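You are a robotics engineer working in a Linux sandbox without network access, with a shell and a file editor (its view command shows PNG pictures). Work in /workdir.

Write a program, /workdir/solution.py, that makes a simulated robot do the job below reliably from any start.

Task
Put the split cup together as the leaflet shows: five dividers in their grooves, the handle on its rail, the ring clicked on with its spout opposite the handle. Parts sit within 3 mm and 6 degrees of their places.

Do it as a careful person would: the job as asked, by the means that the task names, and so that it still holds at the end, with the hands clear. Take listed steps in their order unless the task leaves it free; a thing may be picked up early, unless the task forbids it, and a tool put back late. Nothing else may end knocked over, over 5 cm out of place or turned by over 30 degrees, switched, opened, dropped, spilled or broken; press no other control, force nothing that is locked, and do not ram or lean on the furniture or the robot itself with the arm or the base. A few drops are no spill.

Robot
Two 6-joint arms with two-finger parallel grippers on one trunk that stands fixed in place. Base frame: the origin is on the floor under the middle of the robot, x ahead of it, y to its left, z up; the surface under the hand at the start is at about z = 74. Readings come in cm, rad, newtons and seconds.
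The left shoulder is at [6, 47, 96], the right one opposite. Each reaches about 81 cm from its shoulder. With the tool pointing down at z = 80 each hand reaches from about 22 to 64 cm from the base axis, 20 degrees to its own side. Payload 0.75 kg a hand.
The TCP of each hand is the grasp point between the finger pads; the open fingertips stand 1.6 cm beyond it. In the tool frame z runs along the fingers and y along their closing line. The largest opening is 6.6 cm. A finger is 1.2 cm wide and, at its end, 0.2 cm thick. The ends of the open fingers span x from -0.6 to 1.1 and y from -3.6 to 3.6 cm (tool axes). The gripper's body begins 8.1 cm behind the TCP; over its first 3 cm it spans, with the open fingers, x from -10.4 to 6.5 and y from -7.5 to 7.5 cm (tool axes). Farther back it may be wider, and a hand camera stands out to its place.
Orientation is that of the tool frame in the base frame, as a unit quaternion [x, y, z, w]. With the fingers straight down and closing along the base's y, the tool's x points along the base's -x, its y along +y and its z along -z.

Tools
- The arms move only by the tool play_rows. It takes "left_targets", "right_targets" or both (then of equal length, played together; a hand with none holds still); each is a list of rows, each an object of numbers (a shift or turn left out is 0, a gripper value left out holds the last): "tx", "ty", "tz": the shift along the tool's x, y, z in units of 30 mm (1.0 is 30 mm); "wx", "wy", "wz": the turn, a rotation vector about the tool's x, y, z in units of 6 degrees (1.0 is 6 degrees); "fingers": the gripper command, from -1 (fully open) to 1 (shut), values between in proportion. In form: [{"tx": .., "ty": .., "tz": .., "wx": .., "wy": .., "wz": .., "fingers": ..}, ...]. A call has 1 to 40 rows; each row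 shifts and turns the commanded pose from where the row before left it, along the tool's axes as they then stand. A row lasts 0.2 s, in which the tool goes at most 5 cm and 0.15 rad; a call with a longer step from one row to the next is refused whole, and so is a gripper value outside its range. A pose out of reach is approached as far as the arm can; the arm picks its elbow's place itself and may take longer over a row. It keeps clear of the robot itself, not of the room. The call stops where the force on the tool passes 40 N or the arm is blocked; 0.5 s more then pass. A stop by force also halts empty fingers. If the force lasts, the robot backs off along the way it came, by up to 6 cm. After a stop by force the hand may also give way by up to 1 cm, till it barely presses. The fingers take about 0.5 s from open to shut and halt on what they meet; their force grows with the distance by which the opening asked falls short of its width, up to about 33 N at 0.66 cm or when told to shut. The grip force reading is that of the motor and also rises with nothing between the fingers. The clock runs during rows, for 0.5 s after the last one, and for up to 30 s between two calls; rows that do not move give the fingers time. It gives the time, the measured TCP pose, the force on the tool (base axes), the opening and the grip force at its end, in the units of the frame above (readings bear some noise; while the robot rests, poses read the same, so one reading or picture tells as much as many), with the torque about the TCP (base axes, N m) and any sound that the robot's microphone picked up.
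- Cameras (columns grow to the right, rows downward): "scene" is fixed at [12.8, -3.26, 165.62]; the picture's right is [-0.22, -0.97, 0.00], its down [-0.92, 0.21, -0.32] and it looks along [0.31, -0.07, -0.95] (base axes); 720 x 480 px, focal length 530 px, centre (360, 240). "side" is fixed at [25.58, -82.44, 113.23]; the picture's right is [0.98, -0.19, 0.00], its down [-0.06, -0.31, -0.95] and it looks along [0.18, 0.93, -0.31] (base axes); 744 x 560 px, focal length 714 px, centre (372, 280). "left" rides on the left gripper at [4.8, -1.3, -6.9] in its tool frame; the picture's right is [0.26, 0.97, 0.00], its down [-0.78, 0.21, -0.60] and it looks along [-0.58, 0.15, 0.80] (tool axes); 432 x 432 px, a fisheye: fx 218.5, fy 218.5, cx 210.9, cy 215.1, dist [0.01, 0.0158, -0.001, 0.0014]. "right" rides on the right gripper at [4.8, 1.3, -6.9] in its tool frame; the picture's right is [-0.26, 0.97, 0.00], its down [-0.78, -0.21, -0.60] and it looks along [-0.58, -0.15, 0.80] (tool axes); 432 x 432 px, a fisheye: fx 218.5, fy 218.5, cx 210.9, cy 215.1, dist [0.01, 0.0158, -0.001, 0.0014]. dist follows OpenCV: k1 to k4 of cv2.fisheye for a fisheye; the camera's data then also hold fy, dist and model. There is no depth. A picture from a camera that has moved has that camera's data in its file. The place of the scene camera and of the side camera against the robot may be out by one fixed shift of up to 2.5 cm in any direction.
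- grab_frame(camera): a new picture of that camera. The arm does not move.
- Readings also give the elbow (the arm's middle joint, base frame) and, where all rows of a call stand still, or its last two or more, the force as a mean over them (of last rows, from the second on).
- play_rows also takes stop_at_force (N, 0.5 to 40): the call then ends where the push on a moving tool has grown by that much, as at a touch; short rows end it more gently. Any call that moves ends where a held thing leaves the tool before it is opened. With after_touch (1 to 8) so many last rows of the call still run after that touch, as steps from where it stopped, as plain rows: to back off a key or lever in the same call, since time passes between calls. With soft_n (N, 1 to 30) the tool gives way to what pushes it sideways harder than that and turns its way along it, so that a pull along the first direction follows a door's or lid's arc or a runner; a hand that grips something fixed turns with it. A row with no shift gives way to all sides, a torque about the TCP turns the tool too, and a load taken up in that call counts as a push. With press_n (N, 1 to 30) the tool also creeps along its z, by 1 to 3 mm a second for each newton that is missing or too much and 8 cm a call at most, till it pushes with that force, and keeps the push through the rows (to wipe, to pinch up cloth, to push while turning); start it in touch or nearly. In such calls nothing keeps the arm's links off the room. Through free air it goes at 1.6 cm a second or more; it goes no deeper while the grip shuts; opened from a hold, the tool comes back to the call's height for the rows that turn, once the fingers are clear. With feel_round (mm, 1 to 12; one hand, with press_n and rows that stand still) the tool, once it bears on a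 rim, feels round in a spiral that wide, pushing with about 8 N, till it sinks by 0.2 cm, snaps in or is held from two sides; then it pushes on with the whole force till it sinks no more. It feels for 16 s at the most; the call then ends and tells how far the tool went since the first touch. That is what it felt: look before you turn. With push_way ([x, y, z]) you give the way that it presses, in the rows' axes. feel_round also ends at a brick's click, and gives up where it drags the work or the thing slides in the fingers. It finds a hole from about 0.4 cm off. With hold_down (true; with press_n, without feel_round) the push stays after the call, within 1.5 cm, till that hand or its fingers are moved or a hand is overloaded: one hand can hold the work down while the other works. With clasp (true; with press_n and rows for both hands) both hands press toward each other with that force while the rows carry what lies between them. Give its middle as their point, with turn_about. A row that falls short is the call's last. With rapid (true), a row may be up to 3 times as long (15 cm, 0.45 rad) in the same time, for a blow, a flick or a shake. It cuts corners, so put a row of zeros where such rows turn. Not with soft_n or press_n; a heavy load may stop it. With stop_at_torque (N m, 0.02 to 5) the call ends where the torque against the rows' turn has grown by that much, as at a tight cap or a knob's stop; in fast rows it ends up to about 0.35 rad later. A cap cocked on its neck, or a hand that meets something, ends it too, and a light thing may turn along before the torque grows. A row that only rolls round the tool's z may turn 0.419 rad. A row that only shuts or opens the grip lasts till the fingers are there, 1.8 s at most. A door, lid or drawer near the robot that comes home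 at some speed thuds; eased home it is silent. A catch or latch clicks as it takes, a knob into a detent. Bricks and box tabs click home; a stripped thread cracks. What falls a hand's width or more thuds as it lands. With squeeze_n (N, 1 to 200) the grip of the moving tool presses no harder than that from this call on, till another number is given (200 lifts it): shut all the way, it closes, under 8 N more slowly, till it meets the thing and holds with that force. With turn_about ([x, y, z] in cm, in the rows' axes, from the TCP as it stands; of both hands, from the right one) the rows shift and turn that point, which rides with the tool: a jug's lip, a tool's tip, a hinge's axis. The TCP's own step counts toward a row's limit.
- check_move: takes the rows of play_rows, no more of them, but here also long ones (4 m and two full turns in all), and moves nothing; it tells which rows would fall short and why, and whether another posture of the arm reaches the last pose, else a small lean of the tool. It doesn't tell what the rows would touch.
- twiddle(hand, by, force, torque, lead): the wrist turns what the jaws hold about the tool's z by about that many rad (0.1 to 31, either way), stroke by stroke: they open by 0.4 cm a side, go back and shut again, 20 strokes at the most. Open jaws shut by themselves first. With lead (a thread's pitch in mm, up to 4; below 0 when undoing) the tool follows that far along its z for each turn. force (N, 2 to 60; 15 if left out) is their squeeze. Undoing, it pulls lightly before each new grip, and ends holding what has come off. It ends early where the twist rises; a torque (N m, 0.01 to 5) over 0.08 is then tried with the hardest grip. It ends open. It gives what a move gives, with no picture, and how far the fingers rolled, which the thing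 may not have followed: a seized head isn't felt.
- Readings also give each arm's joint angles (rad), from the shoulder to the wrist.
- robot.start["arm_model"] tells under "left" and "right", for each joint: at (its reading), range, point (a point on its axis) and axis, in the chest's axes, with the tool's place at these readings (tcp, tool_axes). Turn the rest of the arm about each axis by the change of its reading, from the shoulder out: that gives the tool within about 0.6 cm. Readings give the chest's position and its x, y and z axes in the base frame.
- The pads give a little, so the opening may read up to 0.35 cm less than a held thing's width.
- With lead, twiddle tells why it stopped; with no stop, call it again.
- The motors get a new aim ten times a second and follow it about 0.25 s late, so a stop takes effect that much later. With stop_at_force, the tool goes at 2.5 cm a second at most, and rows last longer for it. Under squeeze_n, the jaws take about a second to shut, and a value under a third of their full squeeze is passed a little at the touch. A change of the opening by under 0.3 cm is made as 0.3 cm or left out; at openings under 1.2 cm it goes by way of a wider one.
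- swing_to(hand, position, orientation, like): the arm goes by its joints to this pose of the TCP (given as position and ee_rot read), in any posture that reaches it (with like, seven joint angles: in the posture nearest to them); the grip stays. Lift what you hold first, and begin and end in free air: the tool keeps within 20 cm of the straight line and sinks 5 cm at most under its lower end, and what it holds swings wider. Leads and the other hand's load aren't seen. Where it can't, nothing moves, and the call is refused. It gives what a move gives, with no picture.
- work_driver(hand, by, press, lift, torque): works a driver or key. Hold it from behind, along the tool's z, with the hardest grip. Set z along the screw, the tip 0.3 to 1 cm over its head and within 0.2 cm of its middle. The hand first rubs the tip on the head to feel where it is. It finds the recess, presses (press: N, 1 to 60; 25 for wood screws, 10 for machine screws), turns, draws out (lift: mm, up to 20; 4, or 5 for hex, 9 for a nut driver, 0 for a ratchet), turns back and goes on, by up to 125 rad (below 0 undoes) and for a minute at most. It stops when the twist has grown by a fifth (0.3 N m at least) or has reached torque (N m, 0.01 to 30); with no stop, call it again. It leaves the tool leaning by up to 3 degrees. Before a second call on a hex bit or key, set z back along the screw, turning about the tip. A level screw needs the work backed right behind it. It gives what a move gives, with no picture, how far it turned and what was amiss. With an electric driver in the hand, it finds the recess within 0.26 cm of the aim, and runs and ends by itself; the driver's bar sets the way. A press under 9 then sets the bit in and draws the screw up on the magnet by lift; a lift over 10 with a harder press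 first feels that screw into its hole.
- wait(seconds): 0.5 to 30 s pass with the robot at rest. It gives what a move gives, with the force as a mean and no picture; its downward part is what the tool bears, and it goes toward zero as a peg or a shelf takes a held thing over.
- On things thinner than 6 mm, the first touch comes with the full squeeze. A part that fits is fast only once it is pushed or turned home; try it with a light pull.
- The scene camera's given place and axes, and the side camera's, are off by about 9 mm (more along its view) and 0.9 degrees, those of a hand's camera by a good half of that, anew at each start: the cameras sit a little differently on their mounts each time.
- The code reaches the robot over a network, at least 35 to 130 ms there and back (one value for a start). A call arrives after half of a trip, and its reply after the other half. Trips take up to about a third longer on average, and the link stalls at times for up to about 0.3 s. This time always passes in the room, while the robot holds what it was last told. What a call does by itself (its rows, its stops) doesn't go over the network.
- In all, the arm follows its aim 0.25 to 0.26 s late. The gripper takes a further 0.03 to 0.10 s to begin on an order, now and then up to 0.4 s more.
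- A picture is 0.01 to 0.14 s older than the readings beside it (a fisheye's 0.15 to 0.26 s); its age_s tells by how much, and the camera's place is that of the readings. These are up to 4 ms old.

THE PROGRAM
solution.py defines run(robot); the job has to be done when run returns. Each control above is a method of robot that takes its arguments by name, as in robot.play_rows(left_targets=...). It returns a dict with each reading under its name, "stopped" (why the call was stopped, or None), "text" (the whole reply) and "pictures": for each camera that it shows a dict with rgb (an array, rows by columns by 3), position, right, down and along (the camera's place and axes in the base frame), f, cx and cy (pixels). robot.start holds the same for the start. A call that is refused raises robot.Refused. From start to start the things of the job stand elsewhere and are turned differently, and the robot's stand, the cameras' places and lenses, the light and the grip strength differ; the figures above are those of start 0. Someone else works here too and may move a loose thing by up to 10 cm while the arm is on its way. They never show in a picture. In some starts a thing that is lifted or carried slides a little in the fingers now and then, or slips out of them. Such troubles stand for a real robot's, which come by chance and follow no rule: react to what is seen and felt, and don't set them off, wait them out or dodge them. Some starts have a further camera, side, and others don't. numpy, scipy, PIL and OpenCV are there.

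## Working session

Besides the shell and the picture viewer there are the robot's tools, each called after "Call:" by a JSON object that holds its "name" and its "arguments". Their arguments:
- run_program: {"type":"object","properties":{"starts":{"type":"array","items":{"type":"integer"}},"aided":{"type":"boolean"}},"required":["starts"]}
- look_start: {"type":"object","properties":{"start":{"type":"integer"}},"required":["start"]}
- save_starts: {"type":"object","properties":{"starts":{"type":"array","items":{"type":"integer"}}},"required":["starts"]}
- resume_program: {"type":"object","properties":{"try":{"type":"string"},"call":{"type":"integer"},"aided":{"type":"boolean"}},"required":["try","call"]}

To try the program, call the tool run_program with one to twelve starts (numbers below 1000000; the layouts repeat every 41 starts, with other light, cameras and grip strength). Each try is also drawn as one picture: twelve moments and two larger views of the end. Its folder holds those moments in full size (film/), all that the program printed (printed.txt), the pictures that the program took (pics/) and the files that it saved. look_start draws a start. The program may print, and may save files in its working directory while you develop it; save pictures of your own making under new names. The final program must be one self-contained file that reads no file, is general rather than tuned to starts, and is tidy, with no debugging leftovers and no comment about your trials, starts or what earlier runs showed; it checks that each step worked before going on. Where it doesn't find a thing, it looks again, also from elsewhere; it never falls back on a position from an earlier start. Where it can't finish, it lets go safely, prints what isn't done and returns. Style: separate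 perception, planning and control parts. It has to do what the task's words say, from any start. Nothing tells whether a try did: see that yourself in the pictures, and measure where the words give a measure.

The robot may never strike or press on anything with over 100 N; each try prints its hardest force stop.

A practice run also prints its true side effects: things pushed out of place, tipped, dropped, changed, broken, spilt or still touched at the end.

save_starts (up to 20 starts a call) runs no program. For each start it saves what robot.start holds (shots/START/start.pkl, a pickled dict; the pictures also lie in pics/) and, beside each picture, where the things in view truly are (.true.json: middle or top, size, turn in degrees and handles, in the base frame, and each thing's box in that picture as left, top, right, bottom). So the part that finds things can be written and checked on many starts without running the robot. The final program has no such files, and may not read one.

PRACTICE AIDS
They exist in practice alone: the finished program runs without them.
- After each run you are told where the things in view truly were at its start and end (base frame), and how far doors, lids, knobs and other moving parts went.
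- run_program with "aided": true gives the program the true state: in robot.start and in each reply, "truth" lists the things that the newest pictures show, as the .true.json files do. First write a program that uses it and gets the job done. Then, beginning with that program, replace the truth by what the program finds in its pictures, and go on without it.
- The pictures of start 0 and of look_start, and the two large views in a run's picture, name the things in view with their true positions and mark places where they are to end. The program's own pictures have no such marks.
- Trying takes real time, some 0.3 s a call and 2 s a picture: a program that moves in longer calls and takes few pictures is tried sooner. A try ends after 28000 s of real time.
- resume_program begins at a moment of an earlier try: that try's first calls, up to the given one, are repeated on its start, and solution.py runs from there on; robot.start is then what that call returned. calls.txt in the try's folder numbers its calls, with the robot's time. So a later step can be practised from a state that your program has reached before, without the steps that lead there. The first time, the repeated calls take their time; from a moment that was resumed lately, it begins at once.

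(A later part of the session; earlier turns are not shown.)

Call:
{"name": "run_program", "arguments": {"starts": [51250,637840,346867,884179,81980,223025,410001,574012,779018,135323,926629,467433]}}

```text
start 51250: the program ran to its end; ended at 494 s after 296 calls; force stops 0; side effects: none; picture: runs/035_start51250/film.png
truly, at the start (base frame, cm): split cup middle [35.2, -11.7, 78.2], turned -19.0 degrees; blue divider middle [38.4, 7.7, 78.5], turned -112.0 degrees; yellow divider middle [46.3, 4.4, 78.5], turned -112.0 degrees; yellow divider middle [30.8, 10.8, 78.5], turned -112.0 degrees; red divider middle [34.5, 9.3, 78.5], turned -112.0 degrees; red divider middle [42.3, 6.1, 78.5], turned -112.0 degrees; cup handle middle [47.2, -7.8, 76.9], turned 14.0 degrees; spout ring middle [42.1, -28.7, 75.3], turned 179.0 degrees; divider rack middle [38.5, 7.7, 75.1], turned -112.0 degrees
truly, at the end (base frame, cm): split cup middle [37.7, -11.7, 78.2], turned -21.0 degrees; blue divider middle [37.2, -11.5, 78.4], turned 159.0 degrees; yellow divider middle [36.5, -13.1, 78.4], turned 159.0 degrees; yellow divider middle [37.7, -9.9, 78.4], turned 159.0 degrees; red divider middle [38.4, -8.4, 78.4], turned 159.0 degrees; red divider middle [36.1, -14.6, 78.4], turned 159.0 degrees; cup handle middle [44.3, -14.2, 78.1], turned -21.0 degrees; spout ring middle [36.3, -11.1, 83.1], turned -21.0 degrees; red painting middle [32.6, 55.0, 74.8], turned -96.0 degrees; purple painting middle [45.6, 55.0, 74.8], turned -82.0 degrees; hub disc middle [50.6, -73.5, 74.7], turned -90.0 degrees; spindle knob middle [57.6, -67.5, 74.9], turned -90.0 degrees
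The split cup is put together.

start 637840: the program ran to its end; ended at 653 s after 366 calls; force stops 0; side effects: none; picture: runs/035_start637840/film.png
truly, at the start (base frame, cm): split cup middle [38.9, 3.4, 78.2], turned 37.0 degrees; blue divider middle [30.5, 24.9, 78.5], turned -63.0 degrees; yellow divider middle [38.2, 28.7, 78.5], turned -63.0 degrees; yellow divider middle [23.2, 21.2, 78.5], turned -63.0 degrees; red divider middle [26.7, 23.0, 78.5], turned -63.0 degrees; red divider middle [34.2, 26.7, 78.5], turned -63.0 degrees; cup handle middle [51.3, 15.4, 76.9], turned 139.0 degrees; spout ring middle [37.6, -14.8, 75.3], turned 163.0 degrees; divider rack middle [30.6, 24.9, 75.1], turned -63.0 degrees; red painting middle [27.6, 60.0, 74.8], turned -96.0 degrees; purple painting middle [40.6, 60.0, 74.8], turned -82.0 degrees
truly, at the end (base frame, cm): split cup middle [29.6, 1.3, 78.2], turned -100.0 degrees; blue divider middle [29.7, 1.9, 78.4], turned -100.0 degrees; yellow divider middle [31.4, 1.6, 78.4], turned -100.0 degrees; yellow divider middle [28.1, 2.2, 78.4], turned -101.0 degrees; red divider middle [26.5, 2.6, 78.4], turned -100.0 degrees; red divider middle [33.0, 1.3, 78.4], turned -100.0 degrees; cup handle middle [28.4, -5.7, 78.1], turned -100.0 degrees; spout ring middle [29.9, 2.8, 83.1], turned -100.0 degrees; red painting middle [27.6, 60.0, 74.8], turned -96.0 degrees; purple painting middle [40.6, 60.0, 74.8], turned -82.0 degrees; hub disc middle [45.6, -68.5, 74.7], turned -90.0 degrees; spindle knob middle [52.6, -62.5, 74.9], turned -90.0 degrees
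The split cup is put together.

start 346867: the program ran to its end; ended at 588 s after 363 calls; force stops 0; side effects: none; picture: runs/035_start346867/film.png
truly, at the start (base frame, cm): split cup middle [47.7, -5.2, 78.2], turned 154.0 degrees; blue divider middle [43.8, 18.6, 78.5], turned -106.0 degrees; yellow divider middle [52.1, 16.2, 78.5], turned -106.0 degrees; yellow divider middle [36.0, 20.9, 78.5], turned -106.0 degrees; red divider middle [39.8, 19.8, 78.5], turned -106.0 degrees; red divider middle [47.9, 17.4, 78.5], turned -106.0 degrees; cup handle middle [28.7, -18.6, 76.9], turned -177.0 degrees; spout ring middle [41.1, -22.9, 75.3], turned -161.0 degrees; divider rack middle [43.9, 18.6, 75.1], turned -106.0 degrees; split cup leaflet middle [69.7, 1.1, 87.3], turned -99.0 degrees
truly, at the end (base frame, cm): split cup middle [30.5, -6.9, 78.2], turned 112.0 degrees; blue divider middle [30.8, -7.6, 78.4], turned -68.0 degrees; yellow divider middle [29.2, -8.2, 78.4], turned -68.0 degrees; yellow divider middle [32.4, -6.9, 78.4], turned -68.0 degrees; red divider middle [33.9, -6.4, 78.4], turned -68.0 degrees; red divider middle [27.7, -8.8, 78.4], turned -68.0 degrees; cup handle middle [27.9, -0.4, 78.1], turned 112.0 degrees; spout ring middle [31.1, -8.4, 83.1], turned 112.0 degrees; red painting middle [32.6, 55.0, 74.8], turned -96.0 degrees; purple painting middle [45.6, 55.0, 74.8], turned -82.0 degrees; hub disc middle [50.6, -73.5, 74.7], turned -90.0 degrees; spindle knob middle [57.6, -67.5, 74.9], turned -90.0 degrees
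The split cup is put together.

start 884179: the program ran to its end; ended at 616 s after 348 calls; force stops 0; side effects: none; picture: runs/035_start884179/film.png
truly, at the start (base frame, cm): split cup middle [42.6, -2.7, 78.2], turned 141.0 degrees; blue divider middle [40.2, 16.1, 78.5], turned -72.0 degrees; yellow divider middle [48.4, 18.7, 78.5], turned -72.0 degrees; yellow divider middle [32.4, 13.6, 78.5], turned -72.0 degrees; red divider middle [36.2, 14.8, 78.5], turned -72.0 degrees; red divider middle [44.2, 17.4, 78.5], turned -72.0 degrees; cup handle middle [24.8, 9.7, 76.9], turned -38.0 degrees; spout ring middle [43.9, -30.2, 75.3], turned 175.0 degrees; divider rack middle [40.3, 16.2, 75.1], turned -72.0 degrees; split cup leaflet middle [66.0, 0.6, 87.3], turned -89.0 degrees; red painting middle [32.6, 50.0, 74.8], turned -96.0 degrees; purple painting middle [45.6, 50.0, 74.8], turned -82.0 degrees
truly, at the end (base frame, cm): split cup middle [30.2, -9.9, 78.2], turned 123.0 degrees; blue divider middle [30.6, -10.5, 78.4], turned -57.0 degrees; yellow divider middle [29.1, -11.4, 78.4], turned -57.0 degrees; yellow divider middle [32.0, -9.5, 78.4], turned -57.0 degrees; red divider middle [33.3, -8.6, 78.4], turned -57.0 degrees; red divider middle [27.8, -12.3, 78.4], turned -57.0 degrees; cup handle middle [26.3, -4.0, 78.1], turned 123.0 degrees; spout ring middle [31.1, -11.3, 83.1], turned 123.0 degrees; red painting middle [32.6, 50.0, 74.8], turned -96.0 degrees; purple painting middle [45.6, 50.0, 74.8], turned -82.0 degrees; hub disc middle [50.6, -78.5, 74.7], turned -90.0 degrees; spindle knob middle [57.6, -72.5, 74.9], turned -90.0 degrees
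The split cup is put together.

start 81980: the program ran to its end; ended at 559 s after 310 calls; force stops 0; side effects: none; picture: runs/035_start81980/film.png
truly, at the start (base frame, cm): split cup middle [24.5, -4.5, 78.2], turned -84.0 degrees; blue divider middle [42.5, 7.2, 78.5], turned -94.0 degrees; yellow divider middle [51.1, 6.6, 78.5], turned -94.0 degrees; yellow divider middle [34.4, 7.8, 78.5], turned -94.0 degrees; red divider middle [38.3, 7.5, 78.5], turned -94.0 degrees; red divider middle [46.7, 6.9, 78.5], turned -94.0 degrees; cup handle middle [40.0, -14.6, 76.9], turned 131.0 degrees; spout ring middle [41.1, -26.2, 75.3], turned -160.0 degrees; divider rack middle [42.6, 7.2, 75.1], turned -94.0 degrees; split cup leaflet middle [66.6, -11.8, 87.3], turned -93.0 degrees; red painting middle [27.6, 50.0, 74.8], turned -96.0 degrees; purple painting middle [40.6, 50.0, 74.8], turned -82.0 degrees
truly, at the end (base frame, cm): split cup middle [29.6, -6.8, 78.2], turned 123.0 degrees; blue divider middle [29.9, -7.4, 78.4], turned -57.0 degrees; yellow divider middle [31.3, -6.4, 78.4], turned -57.0 degrees; yellow divider middle [28.5, -8.3, 78.4], turned -57.0 degrees; red divider middle [27.1, -9.1, 78.4], turned -57.0 degrees; red divider middle [32.7, -5.6, 78.4], turned -57.0 degrees; cup handle middle [25.7, -0.9, 78.1], turned 123.0 degrees; spout ring middle [30.4, -8.1, 83.1], turned 123.0 degrees; red painting middle [27.6, 50.0, 74.8], turned -96.0 degrees; purple painting middle [40.6, 50.0, 74.8], turned -82.0 degrees; hub disc middle [45.6, -78.5, 74.7], turned -90.0 degrees
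The split cup is put together.

start 223025: the program ran to its end; ended at 582 s after 354 calls; force stops 0; side effects: none; picture: runs/035_start223025/film.png
truly, at the start (base frame, cm): split cup middle [46.5, -18.0, 78.2], turned -166.0 degrees; blue divider middle [43.9, 9.5, 78.5], turned -57.0 degrees; yellow divider middle [51.1, 14.1, 78.5], turned -57.0 degrees; yellow divider middle [36.9, 5.0, 78.5], turned -57.0 degrees; red divider middle [40.3, 7.2, 78.5], turned -57.0 degrees; red divider middle [47.4, 11.7, 78.5], turned -57.0 degrees; cup handle middle [30.5, -30.3, 76.9], turned 126.0 degrees; spout ring middle [44.9, -35.9, 75.3], turned -67.0 degrees; divider rack middle [43.9, 9.5, 75.1], turned -57.0 degrees
truly, at the end (base frame, cm): split cup middle [34.7, -10.2, 78.2], turned -67.0 degrees; blue divider middle [34.4, -9.6, 78.4], turned -67.0 degrees; yellow divider middle [35.9, -9.0, 78.4], turned -67.0 degrees; yellow divider middle [32.8, -10.3, 78.4], turned -67.0 degrees; red divider middle [31.3, -10.9, 78.4], turned -67.0 degrees; red divider middle [37.4, -8.4, 78.4], turned -67.0 degrees; cup handle middle [37.4, -16.7, 78.1], turned -67.0 degrees; spout ring middle [34.0, -8.8, 83.1], turned -67.0 degrees; red painting middle [37.6, 50.0, 74.8], turned -96.0 degrees; purple painting middle [50.6, 50.0, 74.8], turned -82.0 degrees
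The split cup is put together.

start 410001: the program ran to its end; ended at 605 s after 355 calls; force stops 0; side effects: none; picture: runs/035_start410001/film.png
truly, at the start (base frame, cm): split cup middle [45.5, -14.7, 78.2], turned 155.0 degrees; blue divider middle [46.2, 15.6, 78.5], turned -81.0 degrees; yellow divider middle [54.7, 16.9, 78.5], turned -81.0 degrees; yellow divider middle [38.1, 14.3, 78.5], turned -81.0 degrees; red divider middle [42.1, 14.9, 78.5], turned -81.0 degrees; red divider middle [50.4, 16.2, 78.5], turned -81.0 degrees; cup handle middle [29.8, -32.3, 76.9], turned 26.0 degrees; spout ring middle [55.4, -32.6, 75.3], turned 0.0 degrees; divider rack middle [46.3, 15.6, 75.1], turned -81.0 degrees
truly, at the end (base frame, cm): split cup middle [30.5, -6.2, 78.2], turned -55.0 degrees; blue divider middle [30.1, -5.6, 78.4], turned -55.0 degrees; yellow divider middle [28.7, -6.6, 78.4], turned -55.0 degrees; yellow divider middle [31.5, -4.7, 78.4], turned -55.0 degrees; red divider middle [27.3, -7.5, 78.4], turned -55.0 degrees; red divider middle [32.8, -3.8, 78.4], turned -55.0 degrees; cup handle middle [34.5, -12.0, 78.1], turned -55.0 degrees; spout ring middle [29.6, -4.9, 83.1], turned -56.0 degrees; red painting middle [37.6, 50.0, 74.8], turned -96.0 degrees; purple painting middle [50.6, 50.0, 74.8], turned -82.0 degrees
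The split cup is put together.

start 574012: the program ran to its end; ended at 552 s after 303 calls; force stops 0; side effects: none; picture: runs/035_start574012/film.png
truly, at the start (base frame, cm): split cup middle [31.1, -8.3, 78.2], turned 175.0 degrees; blue divider middle [31.9, 20.0, 78.5], turned -74.0 degrees; yellow divider middle [40.2, 22.3, 78.5], turned -74.0 degrees; yellow divider middle [24.0, 17.7, 78.5], turned -74.0 degrees; red divider middle [27.8, 18.8, 78.5], turned -74.0 degrees; red divider middle [35.9, 21.1, 78.5], turned -74.0 degrees; cup handle middle [35.8, 2.9, 76.9], turned 137.0 degrees; spout ring middle [45.4, -8.9, 75.3], turned 89.0 degrees; divider rack middle [32.0, 20.0, 75.1], turned -74.0 degrees; split cup leaflet middle [68.5, -14.9, 87.3], turned -82.0 degrees
truly, at the end (base frame, cm): split cup middle [28.7, -7.8, 78.2], turned 108.0 degrees; blue divider middle [28.9, -8.3, 78.4], turned -72.0 degrees; yellow divider middle [27.3, -8.8, 78.4], turned -72.0 degrees; yellow divider middle [30.5, -7.9, 78.4], turned -72.0 degrees; red divider middle [32.0, -7.3, 78.4], turned -72.0 degrees; red divider middle [25.8, -9.5, 78.4], turned -72.0 degrees; cup handle middle [26.5, -1.1, 78.1], turned 108.0 degrees; spout ring middle [29.2, -9.3, 83.1], turned 108.0 degrees; red painting middle [27.6, 55.0, 74.8], turned -96.0 degrees; purple painting middle [40.6, 55.0, 74.8], turned -82.0 degrees; hub disc middle [45.6, -73.5, 74.7], turned -90.0 degrees; spindle knob middle [52.6, -67.5, 74.9], turned -90.0 degrees
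The split cup is put together.

start 779018: the program ran to its end; ended at 518 s after 288 calls; force stops 0; side effects: none; picture: runs/035_start779018/film.png
truly, at the start (base frame, cm): split cup middle [41.3, -15.9, 78.2], turned 84.0 degrees; blue divider middle [34.5, 11.0, 78.5], turned -101.0 degrees; yellow divider middle [43.0, 9.4, 78.5], turned -101.0 degrees; yellow divider middle [26.5, 12.6, 78.5], turned -101.0 degrees; red divider middle [30.4, 11.8, 78.5], turned -101.0 degrees; red divider middle [38.7, 10.2, 78.5], turned -101.0 degrees; cup handle middle [39.5, -3.2, 76.9], turned -77.0 degrees; spout ring middle [32.9, -34.2, 75.3], turned 137.0 degrees; divider rack middle [34.6, 11.0, 75.1], turned -101.0 degrees; purple painting middle [40.6, 45.0, 74.8], turned -82.0 degrees; split cup leaflet middle [67.1, -7.7, 87.3], turned -92.0 degrees; red painting middle [27.6, 45.0, 74.8], turned -96.0 degrees; orange squeeze bottle middle [78.1, 22.0, 81.9], turned -90.0 degrees; teal squeeze bottle middle [76.6, 29.5, 81.9], turned -90.0 degrees
truly, at the end (base frame, cm): split cup middle [41.7, -14.5, 78.2], turned 83.0 degrees; blue divider middle [41.6, -15.2, 78.4], turned -97.0 degrees; yellow divider middle [43.3, -15.3, 78.4], turned -97.0 degrees; yellow divider middle [39.9, -14.9, 78.4], turned -97.0 degrees; red divider middle [38.3, -14.7, 78.4], turned -97.0 degrees; red divider middle [44.9, -15.6, 78.4], turned -97.0 degrees; cup handle middle [42.6, -7.5, 78.1], turned 83.0 degrees; spout ring middle [41.5, -16.1, 83.1], turned 83.0 degrees; red painting middle [27.6, 45.0, 74.8], turned -96.0 degrees; purple painting middle [40.6, 45.0, 74.8], turned -82.0 degrees; spindle knob middle [52.6, -77.5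, 74.9], turned -90.0 degrees; hub disc middle [45.6, -83.5, 74.7], turned -90.0 degrees; blue painting middle [27.6, 90.0, 74.8], turned -86.0 degrees
The split cup is put together.

start 135323: the program ran to its end; ended at 491 s after 274 calls; force stops 0; side effects: none; picture: runs/035_start135323/film.png
truly, at the start (base frame, cm): split cup middle [25.7, 3.3, 78.2], turned -20.0 degrees; blue divider middle [37.2, 20.0, 78.5], turned -115.0 degrees; yellow divider middle [45.0, 16.4, 78.5], turned -115.0 degrees; yellow divider middle [29.7, 23.5, 78.5], turned -115.0 degrees; red divider middle [33.4, 21.8, 78.5], turned -115.0 degrees; red divider middle [41.0, 18.3, 78.5], turned -115.0 degrees; cup handle middle [33.3, -9.3, 76.9], turned 88.0 degrees; spout ring middle [35.0, -26.3, 75.3], turned 175.0 degrees; divider rack middle [37.3, 20.0, 75.1], turned -115.0 degrees; split cup leaflet middle [64.8, -8.3, 87.3], turned -95.0 degrees
truly, at the end (base frame, cm): split cup middle [31.6, -0.9, 78.2], turned -21.0 degrees; blue divider middle [31.0, -0.7, 78.4], turned -21.0 degrees; yellow divider middle [31.5, 0.9, 78.4], turned -21.0 degrees; yellow divider middle [30.4, -2.3, 78.4], turned -21.0 degrees; red divider middle [29.8, -3.8, 78.4], turned -21.0 degrees; red divider middle [32.2, 2.4, 78.4], turned -21.0 degrees; cup handle middle [38.2, -3.4, 78.1], turned -21.0 degrees; spout ring middle [30.1, -0.3, 83.1], turned -20.0 degrees; red painting middle [27.6, 55.0, 74.8], turned -96.0 degrees; purple painting middle [40.6, 55.0, 74.8], turned -82.0 degrees; hub disc middle [45.6, -73.5, 74.7], turned -90.0 degrees; spindle knob middle [52.6, -67.5, 74.9], turned -90.0 degrees
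The split cup is put together.

start 926629: the program ran to its end; ended at 561 s after 323 calls; force stops 0; side effects: none; picture: runs/035_start926629/film.png
truly, at the start (base frame, cm): split cup middle [39.7, -12.7, 78.2], turned -59.0 degrees; blue divider middle [35.0, 11.1, 78.5], turned -101.0 degrees; yellow divider middle [43.5, 9.5, 78.5], turned -101.0 degrees; yellow divider middle [27.0, 12.7, 78.5], turned -101.0 degrees; red divider middle [30.9, 11.9, 78.5], turned -101.0 degrees; red divider middle [39.1, 10.4, 78.5], turned -101.0 degrees; cup handle middle [45.9, 0.2, 76.9], turned -122.0 degrees; spout ring middle [28.1, -31.4, 75.3], turned 173.0 degrees; divider rack middle [35.1, 11.1, 75.1], turned -101.0 degrees; split cup leaflet middle [67.3, -18.3, 87.3], turned -89.0 degrees; purple painting middle [40.6, 50.0, 74.8], turned -82.0 degrees; red painting middle [27.6, 50.0, 74.8], turned -96.0 degrees
truly, at the end (base frame, cm): split cup middle [39.9, -11.3, 78.2], turned -59.0 degrees; blue divider middle [39.5, -10.7, 78.4], turned -59.0 degrees; yellow divider middle [38.1, -11.7, 78.4], turned -58.0 degrees; yellow divider middle [41.0, -9.9, 78.4], turned -59.0 degrees; red divider middle [42.3, -8.9, 78.4], turned -58.0 degrees; red divider middle [36.8, -12.6, 78.4], turned -58.0 degrees; cup handle middle [43.6, -17.3, 78.1], turned -59.0 degrees; spout ring middle [39.1, -9.9, 83.1], turned -60.0 degrees; red painting middle [27.6, 50.0, 74.8], turned -96.0 degrees; purple painting middle [40.6, 50.0, 74.8], turned -82.0 degrees; hub disc middle [45.6, -78.5, 74.7], turned -90.0 degrees; spindle knob middle [52.6, -72.5, 74.9], turned -90.0 degrees
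The split cup is put together.

start 467433: the program ran to its end; ended at 599 s after 325 calls; force stops 0; side effects: none; picture: runs/035_start467433/film.png
truly, at the start (base frame, cm): split cup middle [40.6, -6.2, 78.2], turned -167.0 degrees; blue divider middle [29.8, 11.2, 78.5], turned -79.0 degrees; yellow divider middle [38.2, 12.8, 78.5], turned -79.0 degrees; yellow divider middle [21.7, 9.6, 78.5], turned -79.0 degrees; red divider middle [25.7, 10.4, 78.5], turned -79.0 degrees; red divider middle [33.9, 12.0, 78.5], turned -79.0 degrees; cup handle middle [22.8, -13.2, 76.9], turned 38.0 degrees; spout ring middle [29.7, -39.2, 75.3], turned 29.0 degrees; divider rack middle [29.9, 11.2, 75.1], turned -79.0 degrees; split cup leaflet middle [65.4, -24.0, 87.3], turned -79.0 degrees
truly, at the end (base frame, cm): split cup middle [37.0, -4.6, 78.2], turned -25.0 degrees; blue divider middle [36.4, -4.3, 78.4], turned -25.0 degrees; yellow divider middle [37.1, -2.7, 78.4], turned -25.0 degrees; yellow divider middle [35.6, -5.9, 78.4], turned 155.0 degrees; red divider middle [35.1, -7.3, 78.4], turned 155.0 degrees; red divider middle [37.8, -1.3, 78.4], turned -25.0 degrees; cup handle middle [43.4, -7.6, 78.1], turned -25.0 degrees; spout ring middle [35.5, -3.9, 83.1], turned -25.0 degrees; red painting middle [27.6, 45.0, 74.8], turned -96.0 degrees; purple painting middle [40.6, 45.0, 74.8], turned -82.0 degrees; spindle knob middle [52.6, -77.5, 74.9], turned -90.0 degrees; hub disc middle [45.6, -83.5, 74.7], turned -90.0 degrees; blue painting middle [27.6, 90.0, 74.8], turned -86.0 degrees
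The split cup is put together.
```

```bash
cd /workdir/dev; cat > u035.txt <<'EOF'
51250 split cup [37.7, -11.7, 78.2] -21; blue divider [37.2, -11.5, 78.4] 159; yellow divider [36.5, -13.1, 78.4] 159; yellow divider [37.7, -9.9, 78.4] 159; red divider [38.4, -8.4, 78.4] 159; red divider [36.1, -14.6, 78.4] 159; cup handle [44.3, -14.2, 78.1] -21; spout ring [36.3, -11.1, 83.1] -21
637840 split cup [29.6, 1.3, 78.2] -100; blue divider [29.7, 1.9, 78.4] -100; yellow divider [31.4, 1.6, 78.4] -100; yellow divider [28.1, 2.2, 78.4] -101; red divider [26.5, 2.6, 78.4] -100; red divider [33.0, 1.3, 78.4] -100; cup handle [28.4, -5.7, 78.1] -100; spout ring [29.9, 2.8, 83.1] -100
346867 split cup [30.5, -6.9, 78.2] 112; blue divider [30.8, -7.6, 78.4] -68; yellow divider [29.2, -8.2, 78.4] -68; yellow divider [32.4, -6.9, 78.4] -68; red divider [33.9, -6.4, 78.4] -68; red divider [27.7, -8.8, 78.4] -68; cup handle [27.9, -0.4, 78.1] 112; spout ring [31.1, -8.4, 83.1] 112
884179 split cup [30.2, -9.9, 78.2] 123; blue divider [30.6, -10.5, 78.4] -57; yellow divider [29.1, -11.4, 78.4] -57; yellow divider [32.0, -9.5, 78.4] -57; red divider [33.3, -8.6, 78.4] -57; red divider [27.8, -12.3, 78.4] -57; cup handle [26.3, -4.0, 78.1] 123; spout ring [31.1, -11.3, 83.1] 123
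81980 split cup [29.6, -6.8, 78.2] 123; blue divider [29.9, -7.4, 78.4] -57; yellow divider [31.3, -6.4, 78.4] -57; yellow divider [28.5, -8.3, 78.4] -57; red divider [27.1, -9.1, 78.4] -57; red divider [32.7, -5.6, 78.4] -57; cup handle [25.7, -0.9, 78.1] 123; spout ring [30.4, -8.1, 83.1] 123
223025 split cup [34.7, -10.2, 78.2] -67; blue divider [34.4, -9.6, 78.4] -67; yellow divider [35.9, -9.0, 78.4] -67; yellow divider [32.8, -10.3, 78.4] -67; red divider [31.3, -10.9, 78.4] -67; red divider [37.4, -8.4, 78.4] -67; cup handle [37.4, -16.7, 78.1] -67; spout ring [34.0, -8.8, 83.1] -67
410001 split cup [30.5, -6.2, 78.2] -55; blue divider [30.1, -5.6, 78.4] -55; yellow divider [28.7, -6.6, 78.4] -55; yellow divider [31.5, -4.7, 78.4] -55; red divider [27.3, -7.5, 78.4] -55; red divider [32.8, -3.8, 78.4] -55; cup handle [34.5, -12.0, 78.1] -55; spout ring [29.6, -4.9, 83.1] -56
574012 split cup [28.7, -7.8, 78.2] 108; blue divider [28.9, -8.3, 78.4] -72; yellow divider [27.3, -8.8, 78.4] -72; yellow divider [30.5, -7.9, 78.4] -72; red divider [32.0, -7.3, 78.4] -72; red divider [25.8, -9.5, 78.4] -72; cup handle [26.5, -1.1, 78.1] 108; spout ring [29.2, -9.3, 83.1] 108
779018 split cup [41.7, -14.5, 78.2] 83; blue divider [41.6, -15.2, 78.4] -97; yellow divider [43.3, -15.3, 78.4] -97; yellow divider [39.9, -14.9, 78.4] -97; red divider [38.3, -14.7, 78.4] -97; red divider [44.9, -15.6, 78.4] -97; cup handle [42.6, -7.5, 78.1] 83; spout ring [41.5, -16.1, 83.1] 83
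135323 split cup [31.6, -0.9, 78.2] -21; blue divider [31.0, -0.7, 78.4] -21; yellow divider [31.5, 0.9, 78.4] -21; yellow divider [30.4, -2.3, 78.4] -21; red divider [29.8, -3.8, 78.4] -21; red divider [32.2, 2.4, 78.4] -21; cup handle [38.2, -3.4, 78.1] -21; spout ring [30.1, -0.3, 83.1] -20
926629 split cup [39.9, -11.3, 78.2] -59; blue divider [39.5, -10.7, 78.4] -59; yellow divider [38.1, -11.7, 78.4] -58; yellow divider [41.0, -9.9, 78.4] -59; red divider [42.3, -8.9, 78.4] -58; red divider [36.8, -12.6, 78.4] -58; cup handle [43.6, -17.3, 78.1] -59; spout ring [39.1, -9.9, 83.1] -60
467433 split cup [37.0, -4.6, 78.2] -25; blue divider [36.4, -4.3, 78.4] -25; yellow divider [37.1, -2.7, 78.4] -25; yellow divider [35.6, -5.9, 78.4] 155; red divider [35.1, -7.3, 78.4] 155; red divider [37.8, -1.3, 78.4] -25; cup handle [43.4, -7.6, 78.1] -25; spout ring [35.5, -3.9, 83.1] -25
EOF
python3 chk.py u035.txt; cmp ../solution.py ../runs/035_start51250/solution.py && echo same; grep -n "def slide_rack" -A32 ../solution.py; grep -n "def plan_rack_move" -A40 ../solution.py
```

```text
51250 7 worst 0.20 cm (red divider), 0 deg
637840 7 worst 0.11 cm (red divider), 1 deg
346867 7 worst 0.16 cm (red divider), 0 deg
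884179 7 worst 0.09 cm (cup handle), 0 deg
81980 7 worst 0.10 cm (yellow divider), 0 deg
223025 7 worst 0.15 cm (red divider), 0 deg
410001 7 worst 0.13 cm (red divider), 1 deg
574012 7 worst 0.16 cm (yellow divider), 0 deg
779018 7 worst 0.08 cm (cup handle), 0 deg
135323 7 worst 0.12 cm (yellow divider), 1 deg
926629 7 worst 0.18 cm (red divider), 1 deg
467433 7 worst 0.11 cm (red divider), 0 deg
same
1966:    def slide_rack(self, divider, grasp, distance):
1967-        """Slides the rack along its length by one of its dividers."""
1968-        arm, rack = self.grip(divider, grasp), self.scene.rack
1969-        try:
1970-            arm.glide([shift(*distance * rack.pose[:3, 1]) @ arm.aim], 0.4, eased=True)
1971-            self.scene.rack_slid += distance
1972-        finally:
1973-            if arm.load:
1974-                self.let_go(arm, grasp.opening, 6)
1975-        self.eyes.place_rack(rack.pose @ shift(y=distance))
1976-        self.find(arm, divider)
1977-
1978-
1979-# ======================================================================================
1980-# The job
1981-# ======================================================================================
1982-
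1983-def foot_miss(shape, pose, wanted):
1984-    """How far the foot of a shape is from where it should be, along each axis."""
1985-    foot = shape.corners[shape.corners[:, 2] < 0.01]
1986-    if shape is HANDLE:
1987-        foot = foot[foot[:, 0] < -1.5]
1988-    return np.abs(apply(pose, foot) - apply(wanted, foot)).max(0)
1989-
1990-
1991-class Job(Handler):
1992-    """The leaflet's steps.  Each can be begun again after a trouble."""
1993-
1994-    def prepare(self):
1995-        for arm in self.arms.values():
1996-            self.calibrate(arm)
1997-            self.park(arm)
1998-        self.survey(self.scene.loose_things)
1534:def plan_rack_move(scene):
1535-    """A divider, a grasp and how far to slide the rack along its length by them; None if it may stay.
1536-
1537-    The rack is slid to bring an end of it within reach, and back once that isn't needed.
1538-    """
1539-    racked = [divider for divider in scene.dividers if divider.slot is not None]
1540-    if not racked:
1541-        return None
1542-    slides, obstacles = np.arange(-12, 13), scene.standing(scene.rack, *racked)
1543-    poses = np.array([scene.rack.pose @ shift(y=slide) for slide in slides])
1544-    outline = apply_each(poses, [(x, y, 0.9) for x in (-4.8, 0, 4.8) for y in np.linspace(-10.5, 10.5, 8)])
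1545-    room = np.minimum(clearance(outline, obstacles), 2 - scene.table.distance(outline)).min(1)
1546-    costs = 0.8 * np.maximum(0, np.abs(slides + scene.rack_slid) - 2.5) + 0.05 * np.abs(slides)
1547-    for divider in racked:
1548-        places = slot_pose(poses, divider.slot)
1549-        costs += np.minimum(20, cheapest(grasps_of(divider, True),
1550-                                         lambda way: table_effort(way, places) + crowding(way, places, obstacles)))
1551-    for index in np.argsort(costs):
1552-        passed = (slides * slides[index] > 0) & (np.abs(slides) <= abs(slides[index]))
1553-        if costs[index] < costs[slides == 0] - 1.5 and room[passed].min() > min(1.5, room[slides == 0] - 0.2):
1554-            options = [(divider, way, slides[index]) for divider in racked
1555-                       for way in ways_at(ways_to_take(scene, divider, True),
1556-                                          slot_pose(poses[index], divider.slot), obstacles)]
1557-            if options:
1558-                return min(options, key=lambda option: option[1].cost)
1559-    return None
1560-
1561-
1562-def plan_set_down(scene, thing):
1563-    """A free place near by for a thing that is in a hand; or None."""
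1564-    poses, costs = standing_places(scene, thing, yaw_of(thing.pose) + np.array([0, 30, -30, 60, -60]) * DEG)
1565-    plan = plan_move(scene, thing, poses, costs + 0.2 * norm((poses - thing.pose)[:, :2, 3]))
1566-    return plan and plan[0]
1567-
1568-
1569-# ======================================================================================
1570-# Control
1571-# ======================================================================================
1572-
1573-FRICTION = np.array([0.005, 0.014, 0.007, 0.002, 0.003, 0.007])    # how far each joint trails its command
1574-EMPTY_GAP = 0.02        # shut fingers that read less hold nothing
```

View /workdir/runs/035_start467433/film.png

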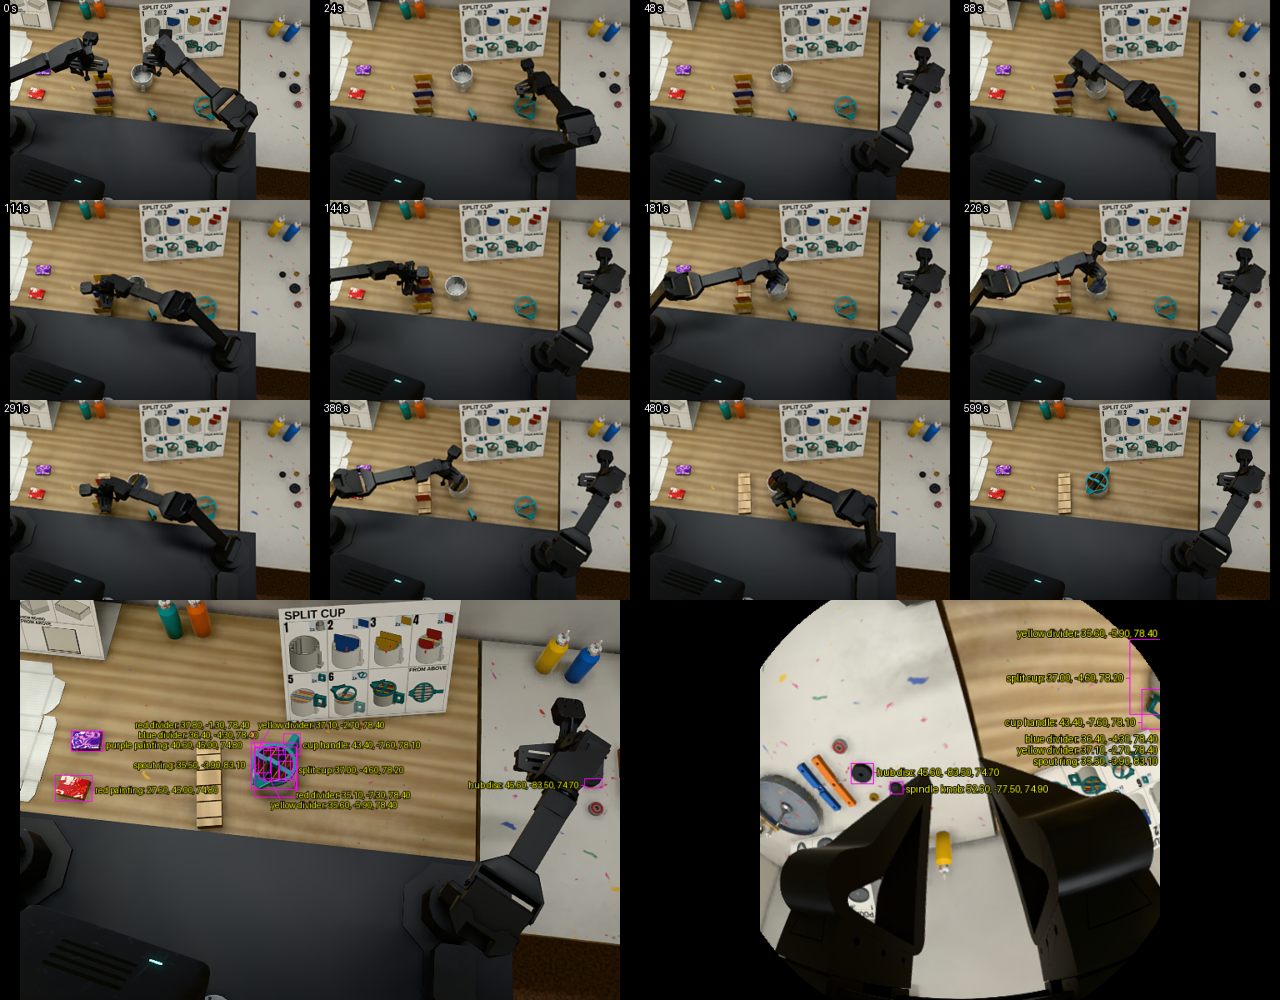

